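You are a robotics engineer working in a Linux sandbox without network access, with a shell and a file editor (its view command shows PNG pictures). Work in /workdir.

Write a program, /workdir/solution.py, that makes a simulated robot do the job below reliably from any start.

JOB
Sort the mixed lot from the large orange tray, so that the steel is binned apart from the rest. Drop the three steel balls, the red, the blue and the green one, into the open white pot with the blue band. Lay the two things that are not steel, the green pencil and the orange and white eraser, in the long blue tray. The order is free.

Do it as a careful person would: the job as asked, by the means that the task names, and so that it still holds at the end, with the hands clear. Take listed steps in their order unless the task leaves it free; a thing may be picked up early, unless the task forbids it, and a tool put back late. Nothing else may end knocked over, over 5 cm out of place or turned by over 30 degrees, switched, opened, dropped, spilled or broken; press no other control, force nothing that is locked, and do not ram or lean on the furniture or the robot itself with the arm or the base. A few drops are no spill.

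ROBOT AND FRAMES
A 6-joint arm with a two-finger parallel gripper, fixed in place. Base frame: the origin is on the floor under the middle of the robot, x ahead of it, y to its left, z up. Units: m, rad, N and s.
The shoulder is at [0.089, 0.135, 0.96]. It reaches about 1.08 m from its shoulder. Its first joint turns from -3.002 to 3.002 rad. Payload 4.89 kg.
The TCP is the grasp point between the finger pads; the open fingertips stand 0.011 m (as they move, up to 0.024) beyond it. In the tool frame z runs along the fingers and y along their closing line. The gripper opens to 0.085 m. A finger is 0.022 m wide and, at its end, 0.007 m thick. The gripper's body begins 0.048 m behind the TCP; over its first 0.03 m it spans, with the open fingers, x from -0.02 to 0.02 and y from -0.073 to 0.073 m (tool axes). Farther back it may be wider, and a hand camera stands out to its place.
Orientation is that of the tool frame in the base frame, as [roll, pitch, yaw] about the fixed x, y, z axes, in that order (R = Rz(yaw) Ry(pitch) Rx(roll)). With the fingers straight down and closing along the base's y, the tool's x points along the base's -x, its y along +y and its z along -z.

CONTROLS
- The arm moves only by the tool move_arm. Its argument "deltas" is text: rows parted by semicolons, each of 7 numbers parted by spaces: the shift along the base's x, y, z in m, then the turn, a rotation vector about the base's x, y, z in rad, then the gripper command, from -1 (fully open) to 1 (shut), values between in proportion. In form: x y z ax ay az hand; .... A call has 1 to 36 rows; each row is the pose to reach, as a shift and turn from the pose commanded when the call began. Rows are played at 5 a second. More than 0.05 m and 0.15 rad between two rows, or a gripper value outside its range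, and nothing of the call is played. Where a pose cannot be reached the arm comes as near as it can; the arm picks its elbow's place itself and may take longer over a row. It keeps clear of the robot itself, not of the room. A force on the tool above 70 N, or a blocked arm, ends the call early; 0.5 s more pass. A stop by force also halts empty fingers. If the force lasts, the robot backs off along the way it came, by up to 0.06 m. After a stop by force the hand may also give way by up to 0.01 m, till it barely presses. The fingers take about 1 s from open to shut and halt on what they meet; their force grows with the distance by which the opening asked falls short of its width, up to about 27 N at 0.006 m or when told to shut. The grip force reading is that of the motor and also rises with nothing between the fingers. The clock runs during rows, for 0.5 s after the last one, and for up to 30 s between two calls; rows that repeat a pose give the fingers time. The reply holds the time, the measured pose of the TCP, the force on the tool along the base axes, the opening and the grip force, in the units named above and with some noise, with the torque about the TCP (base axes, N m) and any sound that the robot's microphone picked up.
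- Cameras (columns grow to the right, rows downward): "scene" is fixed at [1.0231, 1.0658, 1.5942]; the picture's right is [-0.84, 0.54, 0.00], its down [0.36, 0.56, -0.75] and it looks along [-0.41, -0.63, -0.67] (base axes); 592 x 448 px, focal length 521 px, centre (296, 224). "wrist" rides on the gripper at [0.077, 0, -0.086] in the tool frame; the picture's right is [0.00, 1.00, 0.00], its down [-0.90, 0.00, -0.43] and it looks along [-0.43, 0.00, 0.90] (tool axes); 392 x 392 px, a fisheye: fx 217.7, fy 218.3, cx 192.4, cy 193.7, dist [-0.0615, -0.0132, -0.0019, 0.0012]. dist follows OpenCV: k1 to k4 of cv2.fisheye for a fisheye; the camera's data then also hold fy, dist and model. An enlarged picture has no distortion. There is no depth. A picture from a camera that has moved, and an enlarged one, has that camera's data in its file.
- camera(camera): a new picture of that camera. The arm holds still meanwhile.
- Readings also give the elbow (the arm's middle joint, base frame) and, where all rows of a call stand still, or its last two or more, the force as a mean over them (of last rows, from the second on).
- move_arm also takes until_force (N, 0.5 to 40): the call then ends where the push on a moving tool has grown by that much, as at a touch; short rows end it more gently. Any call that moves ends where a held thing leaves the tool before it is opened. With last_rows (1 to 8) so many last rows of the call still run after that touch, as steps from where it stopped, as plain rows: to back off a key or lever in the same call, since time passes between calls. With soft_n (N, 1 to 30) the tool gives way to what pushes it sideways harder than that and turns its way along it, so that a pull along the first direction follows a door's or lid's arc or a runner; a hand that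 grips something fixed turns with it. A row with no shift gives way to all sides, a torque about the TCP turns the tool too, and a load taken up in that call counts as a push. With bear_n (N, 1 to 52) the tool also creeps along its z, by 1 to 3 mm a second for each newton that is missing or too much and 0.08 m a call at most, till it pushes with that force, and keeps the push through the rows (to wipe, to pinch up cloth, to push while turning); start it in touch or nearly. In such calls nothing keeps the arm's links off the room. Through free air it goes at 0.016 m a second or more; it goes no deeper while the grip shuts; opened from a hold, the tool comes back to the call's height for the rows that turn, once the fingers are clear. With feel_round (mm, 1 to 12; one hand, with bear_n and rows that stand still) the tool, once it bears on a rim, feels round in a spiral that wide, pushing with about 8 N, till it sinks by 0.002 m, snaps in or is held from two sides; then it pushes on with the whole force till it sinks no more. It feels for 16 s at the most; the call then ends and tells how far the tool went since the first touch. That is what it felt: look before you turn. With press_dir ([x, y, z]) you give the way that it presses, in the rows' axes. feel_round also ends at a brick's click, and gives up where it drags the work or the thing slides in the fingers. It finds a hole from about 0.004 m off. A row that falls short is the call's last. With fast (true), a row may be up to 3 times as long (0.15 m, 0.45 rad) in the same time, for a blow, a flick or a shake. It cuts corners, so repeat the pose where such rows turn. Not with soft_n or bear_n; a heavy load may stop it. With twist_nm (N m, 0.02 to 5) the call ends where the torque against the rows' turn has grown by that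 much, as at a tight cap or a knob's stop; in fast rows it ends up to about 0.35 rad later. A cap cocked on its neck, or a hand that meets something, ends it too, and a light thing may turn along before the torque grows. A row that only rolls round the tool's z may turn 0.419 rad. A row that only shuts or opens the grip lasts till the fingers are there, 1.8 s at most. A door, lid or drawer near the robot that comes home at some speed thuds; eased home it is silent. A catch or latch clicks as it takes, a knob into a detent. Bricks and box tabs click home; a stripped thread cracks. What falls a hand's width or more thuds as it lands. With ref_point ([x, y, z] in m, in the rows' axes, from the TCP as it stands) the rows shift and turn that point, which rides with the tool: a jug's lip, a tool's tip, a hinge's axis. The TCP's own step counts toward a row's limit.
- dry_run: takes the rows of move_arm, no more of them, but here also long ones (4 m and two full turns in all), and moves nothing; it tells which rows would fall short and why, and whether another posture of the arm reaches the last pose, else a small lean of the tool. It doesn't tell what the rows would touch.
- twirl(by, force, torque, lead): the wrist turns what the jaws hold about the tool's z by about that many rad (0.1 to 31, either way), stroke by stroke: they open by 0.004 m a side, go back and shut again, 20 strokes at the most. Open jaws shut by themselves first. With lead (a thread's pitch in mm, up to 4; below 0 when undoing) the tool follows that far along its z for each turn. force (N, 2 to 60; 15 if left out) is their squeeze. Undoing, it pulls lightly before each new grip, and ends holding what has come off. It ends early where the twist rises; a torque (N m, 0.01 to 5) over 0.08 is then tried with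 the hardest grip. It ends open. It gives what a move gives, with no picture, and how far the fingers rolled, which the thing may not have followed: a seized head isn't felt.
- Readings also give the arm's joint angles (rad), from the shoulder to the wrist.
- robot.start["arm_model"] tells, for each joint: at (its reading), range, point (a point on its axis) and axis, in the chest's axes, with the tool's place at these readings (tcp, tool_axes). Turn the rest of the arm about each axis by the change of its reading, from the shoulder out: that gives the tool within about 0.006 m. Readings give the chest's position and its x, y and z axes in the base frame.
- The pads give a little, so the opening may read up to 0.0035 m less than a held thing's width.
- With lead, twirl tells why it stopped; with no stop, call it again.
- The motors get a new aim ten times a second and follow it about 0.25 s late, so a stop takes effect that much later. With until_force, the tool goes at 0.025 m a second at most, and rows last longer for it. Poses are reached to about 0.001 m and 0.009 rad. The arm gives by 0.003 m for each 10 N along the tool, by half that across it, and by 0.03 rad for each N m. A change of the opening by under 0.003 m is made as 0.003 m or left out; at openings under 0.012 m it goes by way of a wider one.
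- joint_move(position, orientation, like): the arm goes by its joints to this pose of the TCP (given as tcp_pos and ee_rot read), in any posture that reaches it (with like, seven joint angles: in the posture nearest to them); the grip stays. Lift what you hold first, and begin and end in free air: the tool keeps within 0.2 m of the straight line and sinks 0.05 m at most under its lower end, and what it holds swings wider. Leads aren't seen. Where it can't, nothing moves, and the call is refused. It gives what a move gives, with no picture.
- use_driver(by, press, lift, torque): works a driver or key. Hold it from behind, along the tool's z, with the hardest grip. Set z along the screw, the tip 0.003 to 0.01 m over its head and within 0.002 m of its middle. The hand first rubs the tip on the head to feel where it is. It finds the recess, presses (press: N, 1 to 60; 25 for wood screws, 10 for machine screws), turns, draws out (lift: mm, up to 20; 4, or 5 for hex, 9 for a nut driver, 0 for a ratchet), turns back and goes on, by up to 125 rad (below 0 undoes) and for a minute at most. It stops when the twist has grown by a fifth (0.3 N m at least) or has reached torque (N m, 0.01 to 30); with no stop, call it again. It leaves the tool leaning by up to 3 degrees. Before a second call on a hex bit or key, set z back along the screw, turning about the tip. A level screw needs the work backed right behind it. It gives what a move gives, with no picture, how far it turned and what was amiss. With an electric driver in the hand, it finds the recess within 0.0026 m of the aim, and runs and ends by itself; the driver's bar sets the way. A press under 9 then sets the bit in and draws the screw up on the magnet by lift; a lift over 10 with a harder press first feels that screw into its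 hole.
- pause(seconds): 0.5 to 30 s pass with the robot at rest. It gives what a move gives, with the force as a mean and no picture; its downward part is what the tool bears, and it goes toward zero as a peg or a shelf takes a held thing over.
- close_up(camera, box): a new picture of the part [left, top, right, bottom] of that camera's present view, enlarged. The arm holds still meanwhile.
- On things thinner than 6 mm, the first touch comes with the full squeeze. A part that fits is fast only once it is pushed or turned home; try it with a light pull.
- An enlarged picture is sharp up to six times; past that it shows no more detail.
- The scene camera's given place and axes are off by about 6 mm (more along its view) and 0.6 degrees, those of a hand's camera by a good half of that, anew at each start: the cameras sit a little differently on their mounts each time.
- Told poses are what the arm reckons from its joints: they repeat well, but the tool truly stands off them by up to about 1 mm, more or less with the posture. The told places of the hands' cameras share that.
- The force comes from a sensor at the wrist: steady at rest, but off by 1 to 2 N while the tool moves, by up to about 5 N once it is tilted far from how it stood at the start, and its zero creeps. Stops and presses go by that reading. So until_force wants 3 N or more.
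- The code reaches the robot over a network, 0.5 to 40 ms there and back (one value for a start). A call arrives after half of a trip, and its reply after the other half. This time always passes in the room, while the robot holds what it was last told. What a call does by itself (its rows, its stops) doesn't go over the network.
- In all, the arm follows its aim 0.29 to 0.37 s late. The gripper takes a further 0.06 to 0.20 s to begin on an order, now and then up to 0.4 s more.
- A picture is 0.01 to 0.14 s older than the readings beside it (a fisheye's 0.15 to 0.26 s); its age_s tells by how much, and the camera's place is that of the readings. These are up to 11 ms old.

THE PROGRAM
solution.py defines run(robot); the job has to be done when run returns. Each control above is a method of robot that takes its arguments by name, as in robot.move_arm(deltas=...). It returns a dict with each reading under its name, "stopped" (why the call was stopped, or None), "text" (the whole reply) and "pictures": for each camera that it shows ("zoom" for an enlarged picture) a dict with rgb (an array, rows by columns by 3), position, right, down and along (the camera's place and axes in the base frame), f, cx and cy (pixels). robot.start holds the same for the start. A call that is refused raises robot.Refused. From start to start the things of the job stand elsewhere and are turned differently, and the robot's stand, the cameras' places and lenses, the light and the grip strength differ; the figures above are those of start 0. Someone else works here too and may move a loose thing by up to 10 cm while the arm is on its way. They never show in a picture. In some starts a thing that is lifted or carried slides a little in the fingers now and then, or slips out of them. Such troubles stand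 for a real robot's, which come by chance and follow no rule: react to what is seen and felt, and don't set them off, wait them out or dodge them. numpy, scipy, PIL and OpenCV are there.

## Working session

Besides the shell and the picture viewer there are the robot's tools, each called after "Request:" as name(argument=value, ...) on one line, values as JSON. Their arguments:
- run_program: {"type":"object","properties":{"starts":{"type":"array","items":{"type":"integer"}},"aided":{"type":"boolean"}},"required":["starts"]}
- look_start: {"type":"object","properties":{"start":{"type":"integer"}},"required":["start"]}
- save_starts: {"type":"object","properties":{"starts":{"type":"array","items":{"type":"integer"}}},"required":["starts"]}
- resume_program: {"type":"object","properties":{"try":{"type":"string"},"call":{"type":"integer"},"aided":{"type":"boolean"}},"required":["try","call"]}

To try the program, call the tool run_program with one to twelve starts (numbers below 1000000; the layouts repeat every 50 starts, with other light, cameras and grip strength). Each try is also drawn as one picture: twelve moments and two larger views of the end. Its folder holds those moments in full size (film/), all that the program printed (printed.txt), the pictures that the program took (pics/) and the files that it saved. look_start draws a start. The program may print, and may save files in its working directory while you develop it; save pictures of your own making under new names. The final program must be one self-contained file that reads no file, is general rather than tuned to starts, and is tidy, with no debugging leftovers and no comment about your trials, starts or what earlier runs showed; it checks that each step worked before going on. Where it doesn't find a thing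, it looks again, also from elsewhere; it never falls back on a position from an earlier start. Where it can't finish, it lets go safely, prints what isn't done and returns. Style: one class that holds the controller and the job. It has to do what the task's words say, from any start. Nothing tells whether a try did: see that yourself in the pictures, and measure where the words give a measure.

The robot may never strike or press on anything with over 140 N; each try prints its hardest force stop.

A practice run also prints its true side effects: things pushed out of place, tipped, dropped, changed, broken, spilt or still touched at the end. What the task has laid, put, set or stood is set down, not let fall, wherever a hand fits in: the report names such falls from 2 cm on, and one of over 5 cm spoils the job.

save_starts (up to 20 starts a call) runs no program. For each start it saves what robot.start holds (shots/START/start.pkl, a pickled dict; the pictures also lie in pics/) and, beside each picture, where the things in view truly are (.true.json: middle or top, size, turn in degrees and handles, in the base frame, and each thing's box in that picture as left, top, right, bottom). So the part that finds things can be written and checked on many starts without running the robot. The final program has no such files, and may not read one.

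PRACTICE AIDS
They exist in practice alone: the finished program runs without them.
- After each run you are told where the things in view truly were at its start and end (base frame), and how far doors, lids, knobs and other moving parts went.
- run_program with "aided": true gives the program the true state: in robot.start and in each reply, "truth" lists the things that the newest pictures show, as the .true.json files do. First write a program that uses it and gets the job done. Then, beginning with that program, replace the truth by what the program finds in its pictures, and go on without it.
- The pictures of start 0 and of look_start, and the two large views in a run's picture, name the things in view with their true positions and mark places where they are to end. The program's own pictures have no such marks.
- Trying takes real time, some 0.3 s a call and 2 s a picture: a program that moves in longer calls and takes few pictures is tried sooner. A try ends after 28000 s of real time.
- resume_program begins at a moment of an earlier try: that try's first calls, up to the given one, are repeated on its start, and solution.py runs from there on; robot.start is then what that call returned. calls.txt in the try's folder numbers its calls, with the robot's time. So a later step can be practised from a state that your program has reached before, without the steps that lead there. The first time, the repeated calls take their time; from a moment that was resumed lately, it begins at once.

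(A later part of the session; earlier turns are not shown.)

Request:
run_program(starts=[20,105,110,111,112,119,122,128,150,157,165,179], aided=true)

```text
start 20: the program ran to its end; ended at 440 s after 284 calls; force stops 0; side effects: none; picture: runs/020_start20/film.png
truly, at the start (base frame, m): red ball middle [0.725, 0.534, 0.808], turned -45.0 degrees; ball pot middle [0.77, 0.336, 0.83], turned -98.0 degrees; blue ball middle [0.693, 0.509, 0.808], turned -45.0 degrees; green ball middle [0.682, 0.562, 0.808], turned -45.0 degrees; eraser middle [0.636, 0.608, 0.808], turned -45.0 degrees; blue rail tray top [0.387, 0.848, 0.802], turned -72.0 degrees; pencil middle [0.626, 0.527, 0.806], turned -45.0 degrees
truly, at the end (base frame, m): ball pot middle [0.77, 0.336, 0.83], turned -98.0 degrees; eraser middle [0.402, 0.854, 0.808], turned -71.0 degrees; blue rail tray top [0.387, 0.848, 0.802], turned -72.0 degrees; pencil middle [0.369, 0.835, 0.806], turned -72.0 degrees; blue rail tray middle [0.387, 0.848, 0.807], turned -72.0 degrees; bench scale tare button middle [0.56, 0.924, 0.819], slid to -0.0 (shut 0.0, open 0.002); orange battery middle [0.639, 0.813, 0.807], turned -41.0 degrees; bench scale middle [0.573, 1.025, 0.809], turned -40.0 degrees; orange battery middle [0.661, 0.835, 0.807], turned -53.0 degrees; yellow battery tray middle [0.668, 0.81, 0.805], turned -39.0 degrees; grey battery middle [0.69, 0.792, 0.807], turned 33.0 degrees; orange block tray middle [0.654, 0.555, 0.808], turned -45.0 degrees; silver ball middle [0.764, 0.741, 0.811], turned -45.0 degrees; battery tester middle [0.776, 0.871, 0.808], turned -37.0 degrees; wooden ball dish middle [0.767, 0.725, 0.811], turned -45.0 degrees; test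 key middle [0.785, 0.852, 0.818], slid to -0.0 (shut 0.0, open 0.003)
truly, parts that move: test key slides from 0 (shut) to 3 (open) mm: -0 at the start, -0 to -0 on the way, -0 at the end; yellow release key slides from 0 (shut) to 5 (open) mm: -0 at the start, -0 to -0 on the way, -0 at the end; green lever turns from 0 (shut) to 360 (open) degrees: -0 at the start, -0 to -0 on the way, -0 at the end; bench scale tare button slides from 0 (shut) to 2 (open) mm: -0 at the start, -0 to -0 on the way, -0 at the end; tester bay contact spring slides from 0 (shut) to 2 (open) mm: -0 at the start, -0 to -0 on the way, -0 at the end
pencil: stopped in row 20: the held thing left the tool; the commanded pose is now the measured one
pencil: a finger met something on its way down
pencil: a finger met something on its way down
pencil: it has moved
pencil: it has moved
pencil: it has moved
pencil: it has moved
PRINT WRONG
Everything is sorted.
END 439.8 cpu 54

start 105: the program ran to its end; ended at 259 s after 183 calls; force stops 0; side effects: none; picture: runs/020_start105/film.png
truly, at the start (base frame, m): red ball middle [0.76, 0.569, 0.808], turned -45.0 degrees; ball pot middle [0.789, 0.441, 0.83], turned 162.0 degrees; blue ball middle [0.728, 0.544, 0.808], turned -45.0 degrees; green ball middle [0.718, 0.598, 0.808], turned -45.0 degrees; eraser middle [0.672, 0.643, 0.808], turned -45.0 degrees; blue rail tray top [0.461, 0.806, 0.802], turned 60.0 degrees; pencil middle [0.661, 0.562, 0.806], turned -45.0 degrees
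truly, at the end (base frame, m): ball pot middle [0.789, 0.441, 0.83], turned 162.0 degrees; eraser middle [0.447, 0.814, 0.808], turned -120.0 degrees; blue rail tray top [0.461, 0.806, 0.802], turned 60.0 degrees; pencil middle [0.476, 0.796, 0.806], turned -120.0 degrees; blue rail tray middle [0.461, 0.806, 0.807], turned 60.0 degrees; bench scale tare button middle [0.595, 0.959, 0.819], slid to -0.0 (shut 0.0, open 0.002); orange battery middle [0.674, 0.848, 0.807], turned -41.0 degrees; orange battery middle [0.696, 0.87, 0.807], turned -53.0 degrees; yellow battery tray middle [0.704, 0.845, 0.805], turned -39.0 degrees; grey battery middle [0.725, 0.827, 0.807], turned 33.0 degrees; orange block tray middle [0.689, 0.59, 0.808], turned -45.0 degrees; bench scale middle [0.608, 1.061, 0.809], turned -40.0 degrees; silver ball middle [0.799, 0.776, 0.811], turned -45.0 degrees; wooden ball dish middle [0.803, 0.76, 0.811], turned -45.0 degrees
truly, parts that move: yellow release key slides from 0 (shut) to 5 (open) mm: -0 at the start, -0 to -0 on the way, -0 at the end; green lever turns from 0 (shut) to 360 (open) degrees: -0 at the start, -0 to -0 on the way, -0 at the end; bench scale tare button slides from 0 (shut) to 2 (open) mm: -0 at the start, -0 to -0 on the way, -0 at the end
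Everything is sorted.
END 258.9 cpu 39

start 110: the program ran to its end; ended at 264 s after 186 calls; force stops 0; side effects: none; picture: runs/020_start110/film.png
truly, at the start (base frame, m): ball pot middle [0.732, 0.34, 0.83], turned -20.0 degrees; eraser middle [0.601, 0.573, 0.808], turned -45.0 degrees; blue rail tray top [0.337, 0.759, 0.802], turned -20.0 degrees; pencil middle [0.59, 0.492, 0.806], turned -45.0 degrees
truly, at the end (base frame, m): ball pot middle [0.732, 0.34, 0.83], turned -20.0 degrees; eraser middle [0.341, 0.771, 0.808], turned -21.0 degrees; blue rail tray top [0.337, 0.759, 0.802], turned -20.0 degrees; pencil middle [0.331, 0.737, 0.806], turned -20.0 degrees; blue rail tray middle [0.337, 0.759, 0.807], turned -20.0 degrees; bench scale tare button middle [0.524, 0.889, 0.819], slid to -0.0 (shut 0.0, open 0.002); orange battery middle [0.603, 0.778, 0.807], turned -41.0 degrees; orange battery middle [0.625, 0.8, 0.807], turned -53.0 degrees; yellow battery tray middle [0.633, 0.775, 0.805], turned -39.0 degrees; grey battery middle [0.654, 0.757, 0.807], turned 33.0 degrees; bench scale middle [0.537, 0.99, 0.809], turned -40.0 degrees; orange block tray middle [0.619, 0.52, 0.808], turned -45.0 degrees; silver ball middle [0.728, 0.706, 0.811], turned -45.0 degrees; wooden ball dish middle [0.732, 0.69, 0.811], turned -45.0 degrees
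truly, parts that move: bench scale tare button slides from 0 (shut) to 2 (open) mm: -0 at the start, -0 to -0 on the way, -0 at the end; yellow release key slides from 0 (shut) to 5 (open) mm: -0 at the start, -0 to -0 on the way, -0 at the end; green lever turns from 0 (shut) to 360 (open) degrees: -0 at the start, -0 to -0 on the way, -0 at the end; test key slides from 0 (shut) to 3 (open) mm: -0 at the start, -0 to -0 on the way, -0 at the end; tester bay contact spring slides from 0 (shut) to 2 (open) mm: -0 at the start, -0 to -0 on the way, -0 at the end
Everything is sorted.
END 263.6 cpu 38

start 111: the program ran to its end; ended at 281 s after 191 calls; force stops 0; side effects: none; picture: runs/020_start111/film.png
truly, at the start (base frame, m): ball pot middle [0.975, 0.303, 0.83], turned -98.0 degrees; eraser middle [0.636, 0.679, 0.808], turned -45.0 degrees; blue rail tray top [0.443, 0.759, 0.802], turned -56.0 degrees; pencil middle [0.626, 0.598, 0.806], turned -45.0 degrees
truly, at the end (base frame, m): ball pot middle [0.976, 0.303, 0.83], turned -98.0 degrees; eraser middle [0.456, 0.766, 0.808], turned -56.0 degrees; blue rail tray top [0.443, 0.759, 0.802], turned -56.0 degrees; pencil middle [0.426, 0.745, 0.806], turned -56.0 degrees; blue rail tray middle [0.443, 0.759, 0.807], turned -56.0 degrees; orange battery middle [0.639, 0.884, 0.807], turned -41.0 degrees; orange block tray middle [0.654, 0.626, 0.808], turned -45.0 degrees; bench scale tare button middle [0.56, 0.995, 0.819], slid to -0.0 (shut 0.0, open 0.002); yellow battery tray middle [0.668, 0.88, 0.805], turned -39.0 degrees; orange battery middle [0.661, 0.906, 0.807], turned -53.0 degrees; grey battery middle [0.69, 0.863, 0.807], turned 33.0 degrees;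 silver ball middle [0.764, 0.812, 0.811], turned -45.0 degrees; wooden ball dish middle [0.767, 0.795, 0.811], turned -45.0 degrees; bench scale middle [0.573, 1.096, 0.809], turned -40.0 degrees; test key middle [0.785, 0.923, 0.818], slid to -0.0 (shut 0.0, open 0.003); battery tester middle [0.776, 0.942, 0.808], turned -37.0 degrees
truly, parts that move: test key slides from 0 (shut) to 3 (open) mm: -0 at the start, -0 to -0 on the way, -0 at the end; yellow release key slides from 0 (shut) to 5 (open) mm: -0 at the start, -0 to -0 on the way, -0 at the end; green lever turns from 0 (shut) to 360 (open) degrees: -0 at the start, -0 to -0 on the way, -0 at the end; lift switch slides from 0 (shut) to 5 (open) mm: 0 at the start, 0 to 0 on the way, 0 at the end; bench scale tare button slides from 0 (shut) to 2 (open) mm: -0 at the start, -0 to -0 on the way, -0 at the end
eraser: it has moved
Everything is sorted.
END 280.7 cpu 36

start 112: the program ran to its end; ended at 260 s after 180 calls; force stops 0; side effects: none; picture: runs/020_start112/film.png
truly, at the start (base frame, m): red ball middle [0.725, 0.534, 0.808], turned -45.0 degrees; ball pot middle [0.925, 0.444, 0.83], turned 129.0 degrees; green ball middle [0.682, 0.562, 0.808], turned -45.0 degrees; eraser middle [0.636, 0.608, 0.808], turned -45.0 degrees; blue rail tray top [0.418, 0.837, 0.802], turned 137.0 degrees; pencil middle [0.626, 0.527, 0.806], turned -45.0 degrees; blue rail tray middle [0.418, 0.837, 0.807], turned 137.0 degrees
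truly, at the end (base frame, m): ball pot middle [0.926, 0.444, 0.83], turned 129.0 degrees; eraser middle [0.429, 0.849, 0.808], turned -43.0 degrees; blue rail tray top [0.419, 0.838, 0.802], turned 137.0 degrees; pencil middle [0.405, 0.821, 0.806], turned -43.0 degrees; blue rail tray middle [0.419, 0.838, 0.807], turned 137.0 degrees; bench scale tare button middle [0.559, 0.924, 0.819], slid to -0.0 (shut 0.0, open 0.002); orange battery middle [0.638, 0.813, 0.807], turned -41.0 degrees; orange battery middle [0.66, 0.835, 0.807], turned -53.0 degrees; yellow battery tray middle [0.668, 0.81, 0.805], turned -39.0 degrees; bench scale middle [0.572, 1.026, 0.809], turned -40.0 degrees; grey battery middle [0.69, 0.792, 0.807], turned 33.0 degrees; orange block tray middle [0.654, 0.556, 0.808], turned -45.0 degrees; silver ball middle [0.763, 0.741, 0.811], turned -45.0 degrees; wooden ball dish middle [0.767, 0.725, 0.811], turned -45.0 degrees; battery tester middle [0.775, 0.872, 0.808], turned -37.0 degrees; test key middle [0.785, 0.853, 0.818], slid to -0.0 (shut 0.0, open 0.003)
truly, parts that move: yellow release key slides from 0 (shut) to 5 (open) mm: -0 at the start, -0 to -0 on the way, -0 at the end; green lever turns from 0 (shut) to 360 (open) degrees: -0 at the start, -0 to -0 on the way, -0 at the end; teal release key slides from 0 (shut) to 5 (open) mm: -0 at the start, -0 to -0 on the way, -0 at the end; bench scale tare button slides from 0 (shut) to 2 (open) mm: -0 at the start, -0 to -0 on the way, -0 at the end; test key slides from 0 (shut) to 3 (open) mm: -0 at the start, -0 to -0 on the way, -0 at the end
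PRINT WRONG
Everything is sorted.
END 260.3 cpu 31

start 119: the program ran to its end; ended at 243 s after 174 calls; force stops 0; side effects: none; picture: runs/020_start119/film.png
truly, at the start (base frame, m): ball pot middle [0.865, 0.425, 0.83], turned -89.0 degrees; eraser middle [0.636, 0.679, 0.808], turned -45.0 degrees; blue rail tray top [0.515, 0.839, 0.802], turned 146.0 degrees; pencil middle [0.626, 0.598, 0.806], turned -45.0 degrees
truly, at the end (base frame, m): ball pot middle [0.865, 0.425, 0.83], turned -89.0 degrees; eraser middle [0.525, 0.853, 0.808], turned -34.0 degrees; blue rail tray top [0.514, 0.837, 0.802], turned 146.0 degrees; pencil middle [0.51, 0.82, 0.806], turned -34.0 degrees; blue rail tray middle [0.514, 0.837, 0.807], turned 146.0 degrees; orange battery middle [0.639, 0.884, 0.807], turned -41.0 degrees; bench scale tare button middle [0.56, 0.995, 0.819], slid to -0.0 (shut 0.0, open 0.002); yellow battery tray middle [0.668, 0.88, 0.805], turned -39.0 degrees; orange battery middle [0.661, 0.906, 0.807], turned -53.0 degrees; grey battery middle [0.69, 0.863, 0.807], turned 33.0 degrees; orange block tray middle [0.654, 0.626, 0.808], turned -45.0 degrees; silver ball middle [0.764, 0.812, 0.811], turned -45.0 degrees; wooden ball dish middle [0.767, 0.795, 0.811], turned -45.0 degrees; bench scale middle [0.573, 1.096, 0.809], turned -40.0 degrees; test key middle [0.785, 0.923, 0.818], slid to -0.0 (shut 0.0, open 0.003); battery tester middle [0.776, 0.942, 0.808], turned -37.0 degrees
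truly, parts that move: test key slides from 0 (shut) to 3 (open) mm: -0 at the start, -0 to -0 on the way, -0 at the end; yellow release key slides from 0 (shut) to 5 (open) mm: -0 at the start, -0 to -0 on the way, -0 at the end; green lever turns from 0 (shut) to 360 (open) degrees: -0 at the start, -0 to -0 on the way, -0 at the end; bench scale tare button slides from 0 (shut) to 2 (open) mm: -0 at the start, -0 to -0 on the way, -0 at the end; tester bay contact spring slides from 0 (shut) to 2 (open) mm: -0 at the start, -0 to -0 on the way, -0 at the end
Everything is sorted.
END 243.4 cpu 28

start 122: the program ran to its end; ended at 257 s after 180 calls; force stops 0; side effects: none; picture: runs/020_start122/film.png
truly, at the start (base frame, m): ball pot middle [0.876, 0.227, 0.83], turned -3.0 degrees; eraser middle [0.601, 0.573, 0.808], turned -45.0 degrees; blue rail tray top [0.394, 0.704, 0.802], turned 15.0 degrees; pencil middle [0.59, 0.491, 0.806], turned -45.0 degrees; blue rail tray middle [0.394, 0.704, 0.807], turned 15.0 degrees
truly, at the end (base frame, m): eraser middle [0.389, 0.717, 0.808], turned 15.0 degrees; blue rail tray top [0.394, 0.704, 0.802], turned 15.0 degrees; pencil middle [0.402, 0.681, 0.806], turned 14.0 degrees; blue rail tray middle [0.394, 0.704, 0.807], turned 15.0 degrees; orange battery middle [0.603, 0.778, 0.807], turned -41.0 degrees; bench scale tare button middle [0.524, 0.889, 0.819], slid to -0.0 (shut 0.0, open 0.002); yellow battery tray middle [0.633, 0.774, 0.805], turned -39.0 degrees; orange battery middle [0.625, 0.8, 0.807], turned -53.0 degrees; grey battery middle [0.655, 0.757, 0.807], turned 33.0 degrees; orange block tray middle [0.619, 0.52, 0.808], turned -45.0 degrees; wooden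 ball dish middle [0.732, 0.689, 0.811], turned -45.0 degrees; bench scale middle [0.537, 0.99, 0.809], turned -40.0 degrees; test key middle [0.75, 0.817, 0.818], slid to -0.0 (shut 0.0, open 0.003); battery tester middle [0.74, 0.836, 0.808], turned -37.0 degrees
truly, parts that move: test key slides from 0 (shut) to 3 (open) mm: -0 at the start, -0 to -0 on the way, -0 at the end; yellow release key slides from 0 (shut) to 5 (open) mm: -0 at the start, -0 to -0 on the way, -0 at the end; green lever turns from 0 (shut) to 360 (open) degrees: -0 at the start, -0 to -0 on the way, -0 at the end; lift switch slides from 0 (shut) to 5 (open) mm: 0 at the start, 0 to 0 on the way, 0 at the end; bench scale tare button slides from 0 (shut) to 2 (open) mm: -0 at the start, -0 to -0 on the way, -0 at the end
Everything is sorted.
END 256.5 cpu 31

start 128: the program ran to its end; ended at 251 s after 177 calls; force stops 0; side effects: none; picture: runs/020_start128/film.png
truly, at the start (base frame, m): red ball middle [0.76, 0.569, 0.808], turned -45.0 degrees; ball pot middle [0.797, 0.357, 0.83], turned 38.0 degrees; blue ball middle [0.728, 0.544, 0.808], turned -45.0 degrees; green ball middle [0.718, 0.598, 0.808], turned -45.0 degrees; eraser middle [0.672, 0.643, 0.808], turned -45.0 degrees; blue rail tray top [0.485, 0.721, 0.802], turned 143.0 degrees; pencil middle [0.661, 0.562, 0.806], turned -45.0 degrees
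truly, at the end (base frame, m): ball pot middle [0.797, 0.357, 0.83], turned 38.0 degrees; eraser middle [0.495, 0.734, 0.808], turned -37.0 degrees; blue rail tray top [0.485, 0.721, 0.802], turned 143.0 degrees; pencil middle [0.474, 0.704, 0.806], turned -37.0 degrees; blue rail tray middle [0.485, 0.721, 0.807], turned 143.0 degrees; orange block tray middle [0.69, 0.591, 0.808], turned -45.0 degrees; orange battery middle [0.674, 0.848, 0.807], turned -41.0 degrees; yellow battery tray middle [0.704, 0.845, 0.805], turned -39.0 degrees; bench scale tare button middle [0.595, 0.959, 0.819], slid to -0.0 (shut 0.0, open 0.002); orange battery middle [0.696, 0.87, 0.807], turned -53.0 degrees; grey battery middle [0.725, 0.827, 0.807], turned 33.0 degrees; wooden ball dish middle [0.803, 0.76, 0.811], turned -45.0 degrees; bench scale middle [0.608, 1.061, 0.809], turned -40.0 degrees
truly, parts that move: yellow release key slides from 0 (shut) to 5 (open) mm: -0 at the start, -0 to -0 on the way, -0 at the end; green lever turns from 0 (shut) to 360 (open) degrees: -0 at the start, -0 to -0 on the way, -0 at the end; bench scale tare button slides from 0 (shut) to 2 (open) mm: -0 at the start, -0 to -0 on the way, -0 at the end; test key slides from 0 (shut) to 3 (open) mm: -0 at the start, -0 to -0 on the way, -0 at the end; teal release key slides from 0 (shut) to 5 (open) mm: -0 at the start, -0 to -0 on the way, -0 at the end
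Everything is sorted.
END 251.0 cpu 32

start 150: the program ran to its end; ended at 268 s after 186 calls; force stops 0; side effects: none; picture: runs/020_start150/film.png
truly, at the start (base frame, m): red ball middle [0.76, 0.57, 0.808], turned -45.0 degrees; ball pot middle [0.984, 0.43, 0.83], turned 38.0 degrees; blue ball middle [0.728, 0.545, 0.808], turned -45.0 degrees; green ball middle [0.717, 0.598, 0.808], turned -45.0 degrees; eraser middle [0.671, 0.644, 0.808], turned -45.0 degrees; blue rail tray top [0.493, 0.808, 0.802], turned -42.0 degrees; pencil middle [0.661, 0.562, 0.806], turned -45.0 degrees
truly, at the end (base frame, m): red ball middle [0.98, 0.43, 0.808], turned 62.0 degrees; ball pot middle [0.984, 0.431, 0.83], turned 38.0 degrees; green ball middle [0.982, 0.446, 0.808], turned 42.0 degrees; eraser middle [0.504, 0.819, 0.808], turned -42.0 degrees; blue rail tray top [0.494, 0.808, 0.802], turned -42.0 degrees; pencil middle [0.48, 0.791, 0.806], turned -42.0 degrees; blue rail tray middle [0.494, 0.808, 0.807], turned -42.0 degrees; bench scale tare button middle [0.595, 0.96, 0.819], slid to -0.0 (shut 0.0, open 0.002); orange battery middle [0.674, 0.849, 0.807], turned -41.0 degrees; orange battery middle [0.696, 0.871, 0.807], turned -53.0 degrees; yellow battery tray middle [0.703, 0.845, 0.805], turned -39.0 degrees; grey battery middle [0.725, 0.828, 0.807], turned 33.0 degrees; orange block tray middle [0.689, 0.591, 0.808], turned -45.0 degrees; bench scale middle [0.608, 1.061, 0.809], turned -40.0 degrees; silver ball middle [0.799, 0.777, 0.811], turned -45.0 degrees; wooden ball dish middle [0.802, 0.76, 0.811], turned -45.0 degrees
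truly, parts that move: yellow release key slides from 0 (shut) to 5 (open) mm: -0 at the start, -0 to -0 on the way, -0 at the end; green lever turns from 0 (shut) to 360 (open) degrees: -0 at the start, -0 to -0 on the way, -0 at the end; bench scale tare button slides from 0 (shut) to 2 (open) mm: -0 at the start, -0 to -0 on the way, -0 at the end; teal release key slides from 0 (shut) to 5 (open) mm: -0 at the start, -0 to -0 on the way, -0 at the end
PRINT WRONG
Everything is sorted.
END 267.4 cpu 29

start 157: the program ran to its end; ended at 262 s after 177 calls; force stops 0; side effects: none; picture: runs/020_start157/film.png
truly, at the start (base frame, m): red ball middle [0.689, 0.569, 0.808], turned -45.0 degrees; ball pot middle [0.816, 0.317, 0.83], turned 78.0 degrees; blue ball middle [0.658, 0.544, 0.808], turned -45.0 degrees; green ball middle [0.647, 0.598, 0.808], turned -45.0 degrees; eraser middle [0.601, 0.643, 0.808], turned -45.0 degrees; blue rail tray top [0.289, 0.849, 0.802], turned 167.0 degrees; pencil middle [0.59, 0.562, 0.806], turned -45.0 degrees
truly, at the end (base frame, m): ball pot middle [0.816, 0.317, 0.83], turned 78.0 degrees; eraser middle [0.293, 0.862, 0.808], turned -13.0 degrees; blue rail tray top [0.289, 0.849, 0.802], turned 167.0 degrees; pencil middle [0.287, 0.827, 0.806], turned -13.0 degrees; blue rail tray middle [0.289, 0.849, 0.807], turned 167.0 degrees; bench scale tare button middle [0.524, 0.959, 0.819], slid to -0.0 (shut 0.0, open 0.002); orange battery middle [0.603, 0.848, 0.807], turned -41.0 degrees; bench scale middle [0.537, 1.061, 0.809], turned -40.0 degrees; orange battery middle [0.625, 0.87, 0.807], turned -53.0 degrees; yellow battery tray middle [0.633, 0.845, 0.805], turned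 -39.0 degrees; grey battery middle [0.655, 0.827, 0.807], turned 33.0 degrees; orange block tray middle [0.619, 0.59, 0.808], turned -45.0 degrees
truly, parts that move: yellow release key slides from 0 (shut) to 5 (open) mm: -0 at the start, -0 to -0 on the way, -0 at the end; green lever turns from 0 (shut) to 360 (open) degrees: -0 at the start, -0 to -0 on the way, -0 at the end; bench scale tare button slides from 0 (shut) to 2 (open) mm: -0 at the start, -0 to -0 on the way, -0 at the end; lift switch slides from 0 (shut) to 5 (open) mm: 0 at the start, 0 to 0 on the way, 0 at the end; test key slides from 0 (shut) to 3 (open) mm: -0 at the start, -0 to -0 on the way, -0 at the end
Everything is sorted.
END 262.0 cpu 32

start 165: the program ran to its end; ended at 264 s after 177 calls; force stops 0; side effects: none; picture: runs/020_start165/film.png
truly, at the start (base frame, m): red ball middle [0.76, 0.499, 0.808], turned -45.0 degrees; ball pot middle [1.011, 0.242, 0.83], turned 61.0 degrees; blue ball middle [0.728, 0.474, 0.808], turned -45.0 degrees; green ball middle [0.718, 0.527, 0.808], turned -45.0 degrees; eraser middle [0.672, 0.573, 0.808], turned -45.0 degrees; blue rail tray top [0.447, 0.808, 0.802], turned 177.0 degrees; pencil middle [0.661, 0.492, 0.806], turned -45.0 degrees
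truly, at the end (base frame, m): red ball middle [1.039, 0.259, 0.808], turned -123.0 degrees; ball pot middle [1.011, 0.242, 0.83], turned 61.0 degrees; blue ball middle [0.981, 0.235, 0.808], turned -52.0 degrees; eraser middle [0.447, 0.824, 0.808], turned -3.0 degrees; blue rail tray top [0.447, 0.808, 0.802], turned 177.0 degrees; pencil middle [0.448, 0.788, 0.806], turned -3.0 degrees; blue rail tray middle [0.447, 0.808, 0.807], turned 177.0 degrees; bench scale tare button middle [0.595, 0.889, 0.819], slid to -0.0 (shut 0.0, open 0.002); orange battery middle [0.674, 0.778, 0.807], turned -41.0 degrees; orange battery middle [0.696, 0.8, 0.807], turned -53.0 degrees; bench scale middle [0.608, 0.99, 0.809], turned -40.0 degrees; yellow battery tray middle [0.703, 0.775, 0.805], turned -39.0 degrees; grey battery middle [0.725, 0.757, 0.807], turned 33.0 degrees; silver ball middle [0.799, 0.706, 0.811], turned -45.0 degrees; orange block tray middle [0.69, 0.52, 0.808], turned -45.0 degrees; battery tester middle [0.811, 0.836, 0.808], turned -37.0 degrees
truly, parts that move: yellow release key slides from 0 (shut) to 5 (open) mm: -0 at the start, -0 to -0 on the way, -0 at the end; green lever turns from 0 (shut) to 360 (open) degrees: -0 at the start, -0 to -0 on the way, -0 at the end; lift switch slides from 0 (shut) to 5 (open) mm: 0 at the start, 0 to 0 on the way, 0 at the end; bench scale tare button slides from 0 (shut) to 2 (open) mm: -0 at the start, -0 to -0 on the way, -0 at the end; test key slides from 0 (shut) to 3 (open) mm: -0 at the start, -0 to -0 on the way, -0 at the end
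Everything is sorted.
END 263.6 cpu 29

start 179: the program ran to its end; ended at 332 s after 222 calls; force stops 0; side effects: none; picture: runs/020_start179/film.png
truly, at the start (base frame, m): red ball middle [0.795, 0.534, 0.808], turned -45.0 degrees; ball pot middle [0.94, 0.244, 0.83], turned -11.0 degrees; blue ball middle [0.763, 0.509, 0.808], turned -45.0 degrees; green ball middle [0.753, 0.562, 0.808], turned -45.0 degrees; eraser middle [0.707, 0.608, 0.808], turned -45.0 degrees; blue rail tray top [0.407, 0.795, 0.802], turned -32.0 degrees; pencil middle [0.696, 0.527, 0.806], turned -45.0 degrees
truly, at the end (base frame, m): ball pot middle [0.941, 0.244, 0.83], turned -11.0 degrees; eraser middle [0.415, 0.808, 0.808], turned -32.0 degrees; blue rail tray top [0.407, 0.795, 0.802], turned -32.0 degrees; pencil middle [0.397, 0.775, 0.806], turned -32.0 degrees; blue rail tray middle [0.407, 0.795, 0.807], turned -32.0 degrees; bench scale tare button middle [0.63, 0.924, 0.819], slid to -0.0 (shut 0.0, open 0.002); orange battery middle [0.709, 0.813, 0.807], turned -41.0 degrees; yellow battery tray middle [0.739, 0.81, 0.805], turned -39.0 degrees; bench scale middle [0.643, 1.026, 0.809], turned -40.0 degrees; grey battery middle [0.76, 0.792, 0.807], turned 33.0 degrees; orange block tray middle [0.725, 0.556, 0.808], turned -45.0 degrees
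truly, parts that move: yellow release key slides from 0 (shut) to 5 (open) mm: -0 at the start, -0 to -0 on the way, -0 at the end; green lever turns from 0 (shut) to 360 (open) degrees: -0 at the start, -0 to -0 on the way, -0 at the end; lift switch slides from 0 (shut) to 5 (open) mm: 0 at the start, 0 to 0 on the way, 0 at the end; bench scale tare button slides from 0 (shut) to 2 (open) mm: -0 at the start, -0 to -0 on the way, -0 at the end; test key slides from 0 (shut) to 3 (open) mm: -0 at the start, -0 to -0 on the way, -0 at the end
Everything is sorted.
END 331.8 cpu 48
```

```bash
cd /workdir && python summ.py 'runs/020*' | grep -v "medium rail" | cut -c1-200
```

```text
== runs/020_start105 ['CAL [  1.7  -3.    8.3  -4.8  -1.2   2.2 802.7] n 18 rms 0.28 max 1.38'] ['Everything is sorted.', 'END 258.9 cpu 39']
== runs/020_start110 ['CAL [  1.5  -1.5  -4.9   5.3   4.7   0.6 802.2] n 18 rms 0.47 max 1.44'] ['Everything is sorted.', 'END 263.6 cpu 38']
      [171.6] TRUE eraser [ 0.601  0.573 -0.785  0.808] -> [0.586 0.523 0.808] -45.0 tilt 0
== runs/020_start111 ['CAL [ -0.4  -4.2   0.2   2.    1.6   0.7 803. ] n 18 rms 0.38 max 1.41'] ['Everything is sorted.', 'END 280.7 cpu 36']
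      [206.5] TRUE eraser [ 0.637  0.679 -0.785  0.808] -> [0.7   0.616 0.808] -45.0 tilt 0
      [206.5] TRUE eraser [ 0.7    0.616 -0.785  0.808] -> [0.705 0.611 0.808] -45.0 tilt 0
   eraser: it has moved
== runs/020_start112 ['CAL [  0.3   1.3  -1.8   0.8  -2.4  -0.9 801.8] n 18 rms 0.50 max 1.45'] ['Everything is sorted.', 'END 260.3 cpu 31']
   PRINT WRONG
== runs/020_start119 ['CAL [  0.8  -0.4   3.1  -1.1   5.7   6.8 801.7] n 18 rms 0.37 max 1.18'] ['Everything is sorted.', 'END 243.4 cpu 28']
== runs/020_start122 ['CAL [  1.1   1.2   5.1  -1.    0.6   1.6 802.7] n 18 rms 0.42 max 1.01'] ['Everything is sorted.', 'END 256.5 cpu 31']
== runs/020_start128 ['CAL [  0.1  -0.2  -0.1  -2.1  -8.    6.8 802.5] n 18 rms 0.41 max 1.19'] ['Everything is sorted.', 'END 251.0 cpu 32']
== runs/020_start150 ['CAL [ -1.4   0.   -1.6   3.1  -3.   -3.6 802.6] n 18 rms 0.36 max 1.12'] ['Everything is sorted.', 'END 267.4 cpu 29']
   PRINT WRONG
== runs/020_start157 ['CAL [  3.3  -2.1  -5.3   2.5  -0.6   1.6 804. ] n 18 rms 0.43 max 1.11'] ['Everything is sorted.', 'END 262.0 cpu 32']
== runs/020_start165 ['CAL [  3.    0.9  -0.1  -0.9   0.3   4.8 802.2] n 18 rms 0.34 max 1.03'] ['Everything is sorted.', 'END 263.6 cpu 29']
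== runs/020_start179 ['CAL [  2.5   0.4  -6.1   4.6  -6.8  -3.3 803.4] n 18 rms 0.59 max 1.67'] ['Everything is sorted.', 'END 331.8 cpu 48']
== runs/020_start20 ['CAL [  2.   -4.6  -2.2   3.2   0.7   1.3 802.7] n 18 rms 0.50 max 1.52'] ['Everything is sorted.', 'END 439.8 cpu 54']
      [75.6] STOP stopped in row 20: the held thing left the tool; the commanded pose is now the measured one [0.4016, 0.7989, 0.866] 0.0 , 1.0]] stopped in row 20: the held thing left the tool
   pencil: stopped in row 20: the held thing left the tool; the commanded pose is now the measured one
   pencil: a finger met something on its way down
   pencil: a finger met something on its way down
   pencil: it has moved
   pencil: it has moved
   pencil: it has moved
   pencil: it has moved
   PRINT WRONG
calibrate ball         n=144 score min 0.91 (020_start179#13) med 0.94 err med [0. 0. 0.] max [0. 0. 0.] (020_start105#7)
calibrate blue ball    n= 72 score min 0.85 (020_start179#15) med 0.93 err med [0. 0. 0.] max [0. 0. 0.] (020_start105#7)
drop      pot          n= 36 score min 0.80 (020_start128#53) med 0.87 err med [0.2 0.5 0. ] max [0.9 1.5 0. ] (020_start150#45)
lay       blue tray    n= 26 score min 0.87 (020_start150#29) med 0.89 err med [0.2 0.3 0.3] max [1.  1.1 0.7] (020_start110#31)
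lay       eraser       n=  1 score min 0.81 (020_start179#89) med 0.81 err med [0.  0.6 0. ] max [0.  0.6 0. ] (020_start179#89)
lay       pencil       n= 13 score min 0.84 (020_start179#63) med 0.89 err med [21.9  0.5  0.3] max [28.7  1.3  0.9] (020_start122#67)
locate    ball         n=204 score min 0.84 (020_start112#79) med 0.90 err med [0.6 0.5 0. ] max [1.7 1.6 0. ] (020_start105#61)
locate    blue ball    n=113 score min 0.71 (020_start105#21) med 0.89 err med [0.5 0.5 0. ] max [1.9 2.1 0. ] (020_start105#21)
locate    blue tray    n= 80 score min 0.81 (020_start20#33) med 0.87 err med [0.5 0.6 0.3] max [2.9 5.7 2.2] (020_start111#57)
locate    eraser       n=107 score min 0.85 (020_start111#31) med 0.93 err med [0.5 0.4 0.2] max [2.1 1.5 1.2] (020_start112#83)
locate    orange tray  n= 88 score min 0.68 (020_start105#1) med 0.82 err med [0.5 0.5 0. ] max [2.6 3.4 0.4] (020_start105#45)
locate    pencil       n= 82 score min 0.76 (020_start110#71) med 0.91 err med [1.  0.6 0.3] max [60.4  4.8  4.9] (020_start105#21)
locate    pot          n= 93 score min 0.73 (020_start110#43) med 0.87 err med [0.3 0.4 0. ] max [1.  1.4 0. ] (020_start105#45)
pick      ball         n= 24 score min 0.95 (020_start105#57) med 0.96 err med [0.4 0.4 0. ] max [1.1 1.  0. ] (020_start128#51)
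pick      blue ball    n= 12 score min 0.89 (020_start111#41) med 0.91 err med [0.7 0.3 0. ] max [1.1 1.  0. ] (020_start112#41)
pick      eraser       n= 13 score min 0.90 (020_start111#61) med 0.92 err med [0.4 0.5 0.6] max [39.7  0.8  0.9] (020_start111#61)
pick      pencil       n= 25 score min 0.83 (020_start20#47) med 0.91 err med [2.1 0.6 0.4] max [45.8  1.6  3.2] (020_start20#57)
survey    ball         n= 24 score min 0.90 (020_start105#3) med 0.93 err med [0. 0. 0.] max [0. 0. 0.] (020_start105#3)
survey    blue ball    n= 12 score min 0.85 (020_start128#3) med 0.90 err med [0. 0. 0.] max [0. 0. 0.] (020_start105#3)
survey    eraser       n= 12 score min 0.90 (020_start105#3) med 0.94 err med [0. 0. 0.] max [0. 0. 0.] (020_start105#3)
survey    pencil       n= 12 score min 0.83 (020_start105#3) med 0.93 err med [0. 0. 0.] max [0. 0. 0.] (020_start105#3)
```

```bash
cd /workdir; ls; sed -n 1,330p core.py
```

```text
aided.py
core.py
core_v0.py
core_v1.py
core_v2.py
devwrap.py
lay.py
mont.py
mounts.pkl
o1.txt
o2.txt
offline.py
pics
pre1.py
pre13.py
pre2.py
pre3.py
pre4.py
pre_common.py
runs
shots
showk.py
showlog.py
showmany.py
solution.py
start0
stats.py
summ.py
t1.py
t10.py
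t11.py
t2.py
t3.py
t4.py
t5.py
t6.py
t7.py
t8.py
t9.py
tools_show.py
"""Sort the orange tray: the steel balls go into the pot, pencil and eraser into the blue tray.

Things are found by fitting simple models (coloured patches and outlines) to the pictures. A
thing's place is [x, y, yaw] in the base frame; a pose of the tool is (position, rotation).
"""
from functools import partial
from itertools import product

import cv2
import numpy as np
from scipy.optimize import least_squares
from scipy.spatial.transform import Rotation

UP = np.array([0.0, 0.0, 1.0])

# The hand.
FULL_OPENING = 0.0853
HAND_CAMERA = np.array([0.077, 0.0, -0.086])
PAD_HALF_WIDTH, PAD_THICKNESS = 0.011, 0.007
FINGER_PARTS = (  # half width, thickness from the pad's face, distance back from the tip
    (PAD_HALF_WIDTH, PAD_THICKNESS, 0.0), (0.007, 0.0135, 0.0065), (0.018, 0.032, 0.042))
ROLL_LIMIT = 2.97
ROLL_OUTWARD = 2.85  # the wrist's roll that has the camera on the side away from the robot

# The things: half length, half width and height above the trays' floor.
BALLS = ("red ball", "blue ball", "green ball")
LOT = ("pencil", *BALLS, "eraser")
TRAYS = ("orange tray", "blue tray")
VESSELS = ("pot", "blue tray", "orange tray")
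HOME = {name: "pot" if name in BALLS else "blue tray" for name in LOT}
SIZE = {
    "pencil": (0.086, 0.0037, 0.0072),
    "eraser": (0.031, 0.011, 0.012),
    "orange tray": (0.0997, 0.0697, 0.014),
    "blue tray": (0.1097, 0.0498, 0.012),
    "pot": (0.0411, 0.0411, 0.058),
    **{ball: (0.00635, 0.00635, 0.0127) for ball in BALLS},
}
WALL = 0.0022
LEAST_SCORE = {"orange tray": 0.5, "blue tray": 0.6, "pot": 0.62, **dict.fromkeys(LOT, 0.76), "eraser": 0.82}

BENCH_HEIGHT = 0.8    # first guess only; the height is measured
CLEAR_HEIGHT = 0.108  # TCP over the floor, with the fingertips above everything of the job
LOW_HEIGHT = 0.063    # the same, with the fingertips above the trays and what lies in them
OVERVIEW = (0.004, 0.0, 0.164)  # where a thing that is looked at lies in the tool frame
CALIBRATION_VIEWS = (           # the same for the balls, with the wrist's roll and the tool's lean
    ((0.07, 0.0, 0.17), ROLL_OUTWARD, 0), ((0.0, 0.0, 0.075), ROLL_OUTWARD, 0), ((0.0, -0.08, 0.17), 1.4, 0),
    ((0.0, 0.0, 0.075), 0, 0), ((0.02, 0.0, 0.11), 0, 0.45), ((0.07, 0.07, 0.17), 0, 0))
TURNING_PITCHES = (-0.52, 0.8)  # the tool's pitch as it takes a tipped eraser, and as it sets it down
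ATTEMPTS, ROUNDS, TURNS = 8, 3, 9


class Mishap(Exception):
    """A step did not go as planned, and may be tried again."""


class GiveUp(Exception):
    """There is no use in trying again."""


def unit(v):
    return v / np.linalg.norm(v, axis=-1, keepdims=True)


def level(angle):
    """The horizontal unit vector at this angle."""
    return np.stack([np.cos(angle), np.sin(angle), np.zeros_like(angle)], axis=-1)


def wrap(angle, period=2 * np.pi):
    return (angle + period / 2) % period - period / 2


def ramp(values, low, high):
    return np.clip((values - low) / (high - low), 0, 1)


def grid(xs, ys, zs):
    return np.array(list(product(np.atleast_1d(xs), np.atleast_1d(ys), np.atleast_1d(zs))), float)


def circle(radius, z, count, half_angle=np.pi):
    """Points on a circle, or on its arc about +x, and their outward normals."""
    normals = level((2 * np.arange(count) + 1 - count) / count * half_angle)
    return radius * normals + z * UP, normals


def rectangle(half_x, half_y, z, spacing):
    """Points on a rectangle's sides and their outward normals."""
    xs, ys = (np.arange(1 - n, n, 2) * h / n for h in (half_x, half_y) for n in [round(2 * h / spacing)])
    sides, ends = grid(xs, (-half_y, half_y), z), grid((-half_x, half_x), ys, z)
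    return np.vstack([sides, ends]), np.sign(np.vstack([sides * (0, 1, 0), ends * (1, 0, 0)]))


def apart(a, b):
    return np.hypot(a[0] - b[0], a[1] - b[1])


def to_base(points, place):
    """Points (x, y) of a thing's own frame, in the base frame."""
    c, s = np.cos(place[2]), np.sin(place[2])
    return np.asarray(points)[..., :2] @ [[c, s], [-s, c]] + place[:2]


def to_local(points, place):
    c, s = np.cos(place[2]), np.sin(place[2])
    return (np.asarray(points)[..., :2] - place[:2]) @ [[c, -s], [s, c]]


def box_distance(points, half_x, half_y):
    """Signed distance of points (x, y) from a centred rectangle, negative inside it."""
    over = np.abs(points) - (half_x, half_y)
    return np.linalg.norm(np.maximum(over, 0), axis=-1) + np.minimum(over.max(axis=-1), 0)


class Sorter:
    """The controller and the job."""

    def __init__(self, robot):
        self.robot = robot
        self.troubles = (Mishap, robot.Refused)
        self.reading = robot.start
        self.aim = self.pose()            # the pose last commanded
        self.opening = FULL_OPENING       # the opening last commanded
        self.held = None                  # what the fingers hold, and how
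        self.where = {}                   # name -> place, as last seen
        self.floor = BENCH_HEIGHT + 0.002  # height of the trays' floor
        self.mount = np.zeros(6)          # hand camera's true shift and turn on its mount
        self.before_nudge = {}            # name -> all places, before that thing was first nudged
        self.snags = []                   # points where the fingers met something that was not seen
        self.turns_left = TURNS           # moves that may still be spent on getting the eraser face up
        self.models = self.build_models()
        self.first_scene = self.make_view(robot.start["pictures"]["scene"], on_hand=False)

        arm = robot.start["arm_model"]
        point, axis = np.array(arm["point"]), np.array(arm["axis"])
        self.root = point[0] + robot.start["chest position"]
        self.side_offset = (point[5] - point[0]) @ axis[1]
        self.arm_length = sum(np.linalg.norm(np.cross(point[b] - point[a], axis[1]))
                              for a, b in ((1, 3), (3, 4)))
        self.wrist_length = abs((point[6] - point[5]) @ axis[5])
        self.hand_length = abs((arm["tcp"] - point[5]) @ axis[6])

    # ------------------------------------------------------------------ seeing

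    @staticmethod
    def build_models():
        """The ways each thing may look, in its own frame.

        A part is ("is" or "not", colour, points) or ("edge", points, normals). The seed
        (colour, x, z, radius) is a patch that is looked for first. Places are tried at `step`
        apart and turned by `turn`; a model without a turn faces the camera.
        """
        def disc(radius, z):
            return np.vstack([circle(radius, z, 12)[0], circle(radius / 2, z, 6)[0]])

        models = {}
        for ball in BALLS:
            colour, radius = ball.split()[0], SIZE[ball][0]
            models[ball] = [dict(seed=(colour, 0, radius, 0.003), step=0.003, sphere=radius, strict=2, parts=[
                ("is", colour, disc(0.004, 0)),
                ("not", colour, circle(0.0095, 0, 16)[0]),
                ("edge", *circle(radius, 0, 24))])]

        paint = np.linspace(-0.059, 0.069, 24)
        sides = grid(paint, (-0.0036, 0.0036), 0.004)
        models["pencil"] = [dict(seed=("green", 0, 0.004, 0.002), step=0.003, turn=0.06, strict=2, parts=[
            ("is", "green", grid(paint, (-0.0015, 0.0015), 0.004)),
            ("not", "green", grid(paint[::2], (-0.008, 0.008), 0.004)),
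            ("not", "green", grid((-0.072, -0.068, -0.065, 0.075, 0.078, 0.082), 0, 0.004)),
            ("not", "warm", grid(np.linspace(-0.073, -0.065, 4), (-0.001, 0.001), 0.005)),
            ("edge", sides, np.sign(sides * (0, 1, 0)))])]

        models["eraser"] = [dict(seed=("white", 0.02, top, half_y / 2), step=0.003, turn=0.1, strict=2, parts=[
            ("is", "white", grid(np.linspace(0.011, 0.028, 4), np.linspace(0.0025 - half_y, half_y - 0.0025, 4), top)),
            ("is", "tan", grid(np.linspace(-0.025, 0.006, 6), (0.003 - half_y, half_y - 0.003), top)),
            ("not", "white", rectangle(0.016, half_y + 0.005, top / 2, 0.008)[0] + (0.02, 0, 0)),
            ("edge", *rectangle(0.0302, half_y, top, 0.003))])
            for half_y, top in ((0.011, 0.012), (0.006, 0.022))]  # flat, or on its edge

        for tray in TRAYS:
            colour, (half_x, half_y, top) = tray.split()[0], SIZE[tray]
            models[tray] = [dict(seed=(colour, 0, top / 2, 0.7 * half_y), step=0.008, turn=0.1, parts=[
                ("is", colour, rectangle(half_x - 0.007, half_y - 0.007, top / 2, 0.015)[0]),
                ("not", colour, rectangle(half_x + 0.009, half_y + 0.009, top / 2, 0.015)[0]),
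                ("edge", *rectangle(half_x, half_y, top, 0.01)),
                ("edge", *rectangle(half_x - WALL, half_y - WALL, top, 0.01))])]

        radius, _, top = SIZE["pot"]
        mouth = [("is", "grey", disc(0.034, top)), ("edge", *circle(radius, top, 36))]
        from_above = dict(seed=("grey", 0, top, 0.03), step=0.005, parts=mouth + [
            ("is", "white", circle(radius - WALL / 2, top, 24)[0]),
            ("not", "white", circle(radius + 0.005, top, 24)[0]),
            ("edge", *circle(radius - WALL, top, 36))])
        from_aside = dict(seed=("blue", radius, 0.028, 0.002), step=0.005, parts=mouth + [
            ("is", "blue", np.vstack([circle(radius, z, 12, 1.2)[0] for z in (0.021, 0.035)])),
            ("not", "blue", np.vstack([circle(radius, z, 12, 1.0)[0] for z in (0.007, 0.049)]))])
        models["pot"] = [from_above, from_aside]
        return models

    def make_view(self, picture, on_hand):
        """A picture as colour maps (NaN where the hand hides it) with its camera's geometry."""
        rgb = cv2.GaussianBlur(picture["rgb"].astype(np.float32), (0, 0), 0.6)
        tone = np.log(rgb + 10)
        rg, gb = tone[..., 0] - tone[..., 1], tone[..., 1] - tone[..., 2]
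        warm = ramp(np.minimum(rg, gb + 0.1), 0.12, 0.25)
        redness = (rgb[..., 0] - rgb[..., 1]) / np.maximum(rgb[..., 0] - rgb[..., 2], 10) + rg / 4
        wood = np.percentile(redness[warm > 0.99], 35) if (warm > 0.99).any() else 0.55
        grey = 1 - ramp(np.maximum(np.abs(rg), np.abs(gb)), 0.13, 0.26)
        maps = dict(
            tone=tone, warm=warm, grey=grey,
            tan=ramp(np.where(rgb[..., 0] > 245, 2 * gb + rg, np.minimum(rg + gb, 3 * rg)), 0.2, 0.34),
            white=grey * ramp(rgb.min(axis=2), 100, 160) * (1 - ramp(np.abs(rg + gb), 0.18, 0.28)),
            orange=warm * ramp(redness, wood + 0.01, wood + 0.1),
            red=ramp(np.minimum(rg - gb, rg - 0.3), 0.2, 0.5),
            green=ramp(np.minimum(0.1 - rg, gb - 0.1), 0.0, 0.18),
            blue=ramp(np.minimum(-gb, -(rg + gb) / 2), 0.1, 0.22))
        view = dict(
            maps=maps, dist=picture.get("dist"),
            focal=np.array([picture["f"], picture.get("fy", picture["f"])]),
            centre=np.array([picture["cx"], picture["cy"]]),
            told=(np.array(picture["position"]), np.array([picture[k] for k in ("right", "down", "along")])))
        view["position"], view["axes"] = view["told"]
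        if on_hand:
            hidden = self.hidden_by_hand(view, rgb.shape[:2])
            for values in maps.values():
                values[hidden] = np.nan
            view["position"], view["axes"] = self.mounted(view, self.mount)
        return view

    @staticmethod
    def mounted(view, mount):
        """Position and axes of the hand camera, given its error on the mount."""
        position, axes = view["told"]
        return position + mount[:3] @ axes, Rotation.from_rotvec(mount[3:]).as_matrix() @ axes

    def hidden_by_hand(self, view, shape):
        """The pixels that may show the fingers, what they hold or the lens's dark border."""
        rays = (np.dstack(np.indices(shape)[::-1]) - view["centre"]) / view["focal"]
        radius = np.linalg.norm(rays, axis=2) + 1e-9
        angle = np.arctan(radius)
        if view["dist"] is not None:
            angle = radius * (1 - view["dist"][0] * radius ** 2 - 2 * view["dist"][1] * radius ** 4)
        rays = np.dstack([rays * (np.sin(angle) / radius)[..., None], np.cos(angle)])
        rays = rays @ view["told"][1] @ self.pose()[1]
        width = self.reading["grip_width"]
        tip = self.tip_length(width)

        near = HAND_CAMERA + rays * (0.064 / np.maximum(-rays[..., :1], 1e-6))
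        across, depth = np.abs(near[..., 1]), near[..., 2]
        hidden = depth < tip + 0.004
        hidden &= (across < width / 2 + 0.022) | (depth < -0.005)
        if self.held:
            top = HAND_CAMERA + rays * ((tip - 0.006 - HAND_CAMERA[2]) / np.maximum(rays[..., 2:], 1e-6))
            own = to_local(top, np.append(self.held["offset"][:2], self.held["turn"]))
            hidden |= box_distance(own, *SIZE[self.held["name"]][:2]) < 0.007
        else:
            hidden &= (1.35 * across > width / 2 - 0.003) | (depth < -0.035)
        if view["dist"] is not None:
            hidden |= radius > 0.96
        return hidden

    @staticmethod
    def project(view, points):
        local = (points - view["position"]) @ view["axes"].T
        depth = np.where(local[..., 2] > 0.01, local[..., 2], np.nan)
        plane = local[..., :2] / depth[..., None]
        if view["dist"] is not None:
            radius = np.hypot(plane[..., 0], plane[..., 1]) + 1e-9
            angle = np.arctan(radius)
            stretch = np.polyval([*view["dist"][::-1], 1], angle * angle)
            plane = plane * (angle * stretch / radius)[..., None]
        return plane * view["focal"] + view["centre"]

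    def sample(self, view, colour, points):
        pixels = np.nan_to_num(self.project(view, points), nan=-9).clip(-9, 9999).astype(np.float32)
        return cv2.remap(view["maps"][colour], pixels, None, cv2.INTER_LINEAR,
                         borderMode=cv2.BORDER_CONSTANT, borderValue=(np.nan,) * 4)

    @staticmethod
    def seen_mean(values):
        """Mean over each row's visible samples; too few of them count against it."""
        return np.nansum(values, axis=1) / np.maximum(np.isfinite(values).sum(axis=1), 0.45 * values.shape[1])

    def score(self, view, model, places, slack):
        """How well a model fits at each place (0 to 1), allowing its edges some slack."""
        origins = np.column_stack([places[:, :2], np.full(len(places), self.floor + model.get("sphere", 0))])
        to_camera = view["position"] - origins
        if "sphere" in model:
            z = unit(to_camera)
            x = unit(np.cross(view["axes"][1], z))
        else:
            z, x = np.broadcast_to(UP, origins.shape), level(places[:, 2])
        frames = np.stack([x, np.cross(z, x), z], axis=1)
        pixel = np.median(np.linalg.norm(to_camera, axis=1)) / view["focal"][0]
        slack = max(slack, 0.9 * pixel, 0.0005)

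        def at(colour, points):
            return self.sample(view, colour, origins[:, None] + points @ frames)

        total = np.ones(len(places))
        for kind, first, second in model["parts"]:
            if kind == "edge":
                jump = np.abs(at("tone", first + slack * second) - at("tone", first - slack * second)).mean(axis=2)
                values = jump / (jump + 0.12)
            else:
                values = at(first, second) if kind == "is" else 1 - at(first, second)
            total *= self.seen_mean(values) ** (model.get("strict", 1) if kind == "not" else 1) + 0.01
        return total ** (1 / len(model["parts"]))

    def refine(self, view, model, place):
        """Climb from a place to the best fit near it; gives (score, place)."""
        turns = np.array([0, -1, 1]) * model["turn"] / 2 if "turn" in model else 0
        moves = grid((0, -model["step"] / 2, model["step"] / 2), (0, -model["step"] / 2, model["step"] / 2), turns)
        scale = 1.0
        for _ in range(60):
            trials = np.column_stack([to_base(scale * moves, place), place[2] + scale * moves[:, 2]])
            scores = self.score(view, model, trials, scale * model["step"] / 4)
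            best = scores.argmax()
            place = trials[best]
            if best == 0:
                scale /= 2
                if scale * model["step"] < 0.0003:
                    break
        return scores[best], place

    def match(self, view, name, around, radius):
        """The best fits (score, place) of a thing within a radius of a point, the best first."""
        def in_batches(function, rows):
            return np.concatenate([function(part) for part in np.array_split(rows, len(rows) // 4000 + 1)])
```

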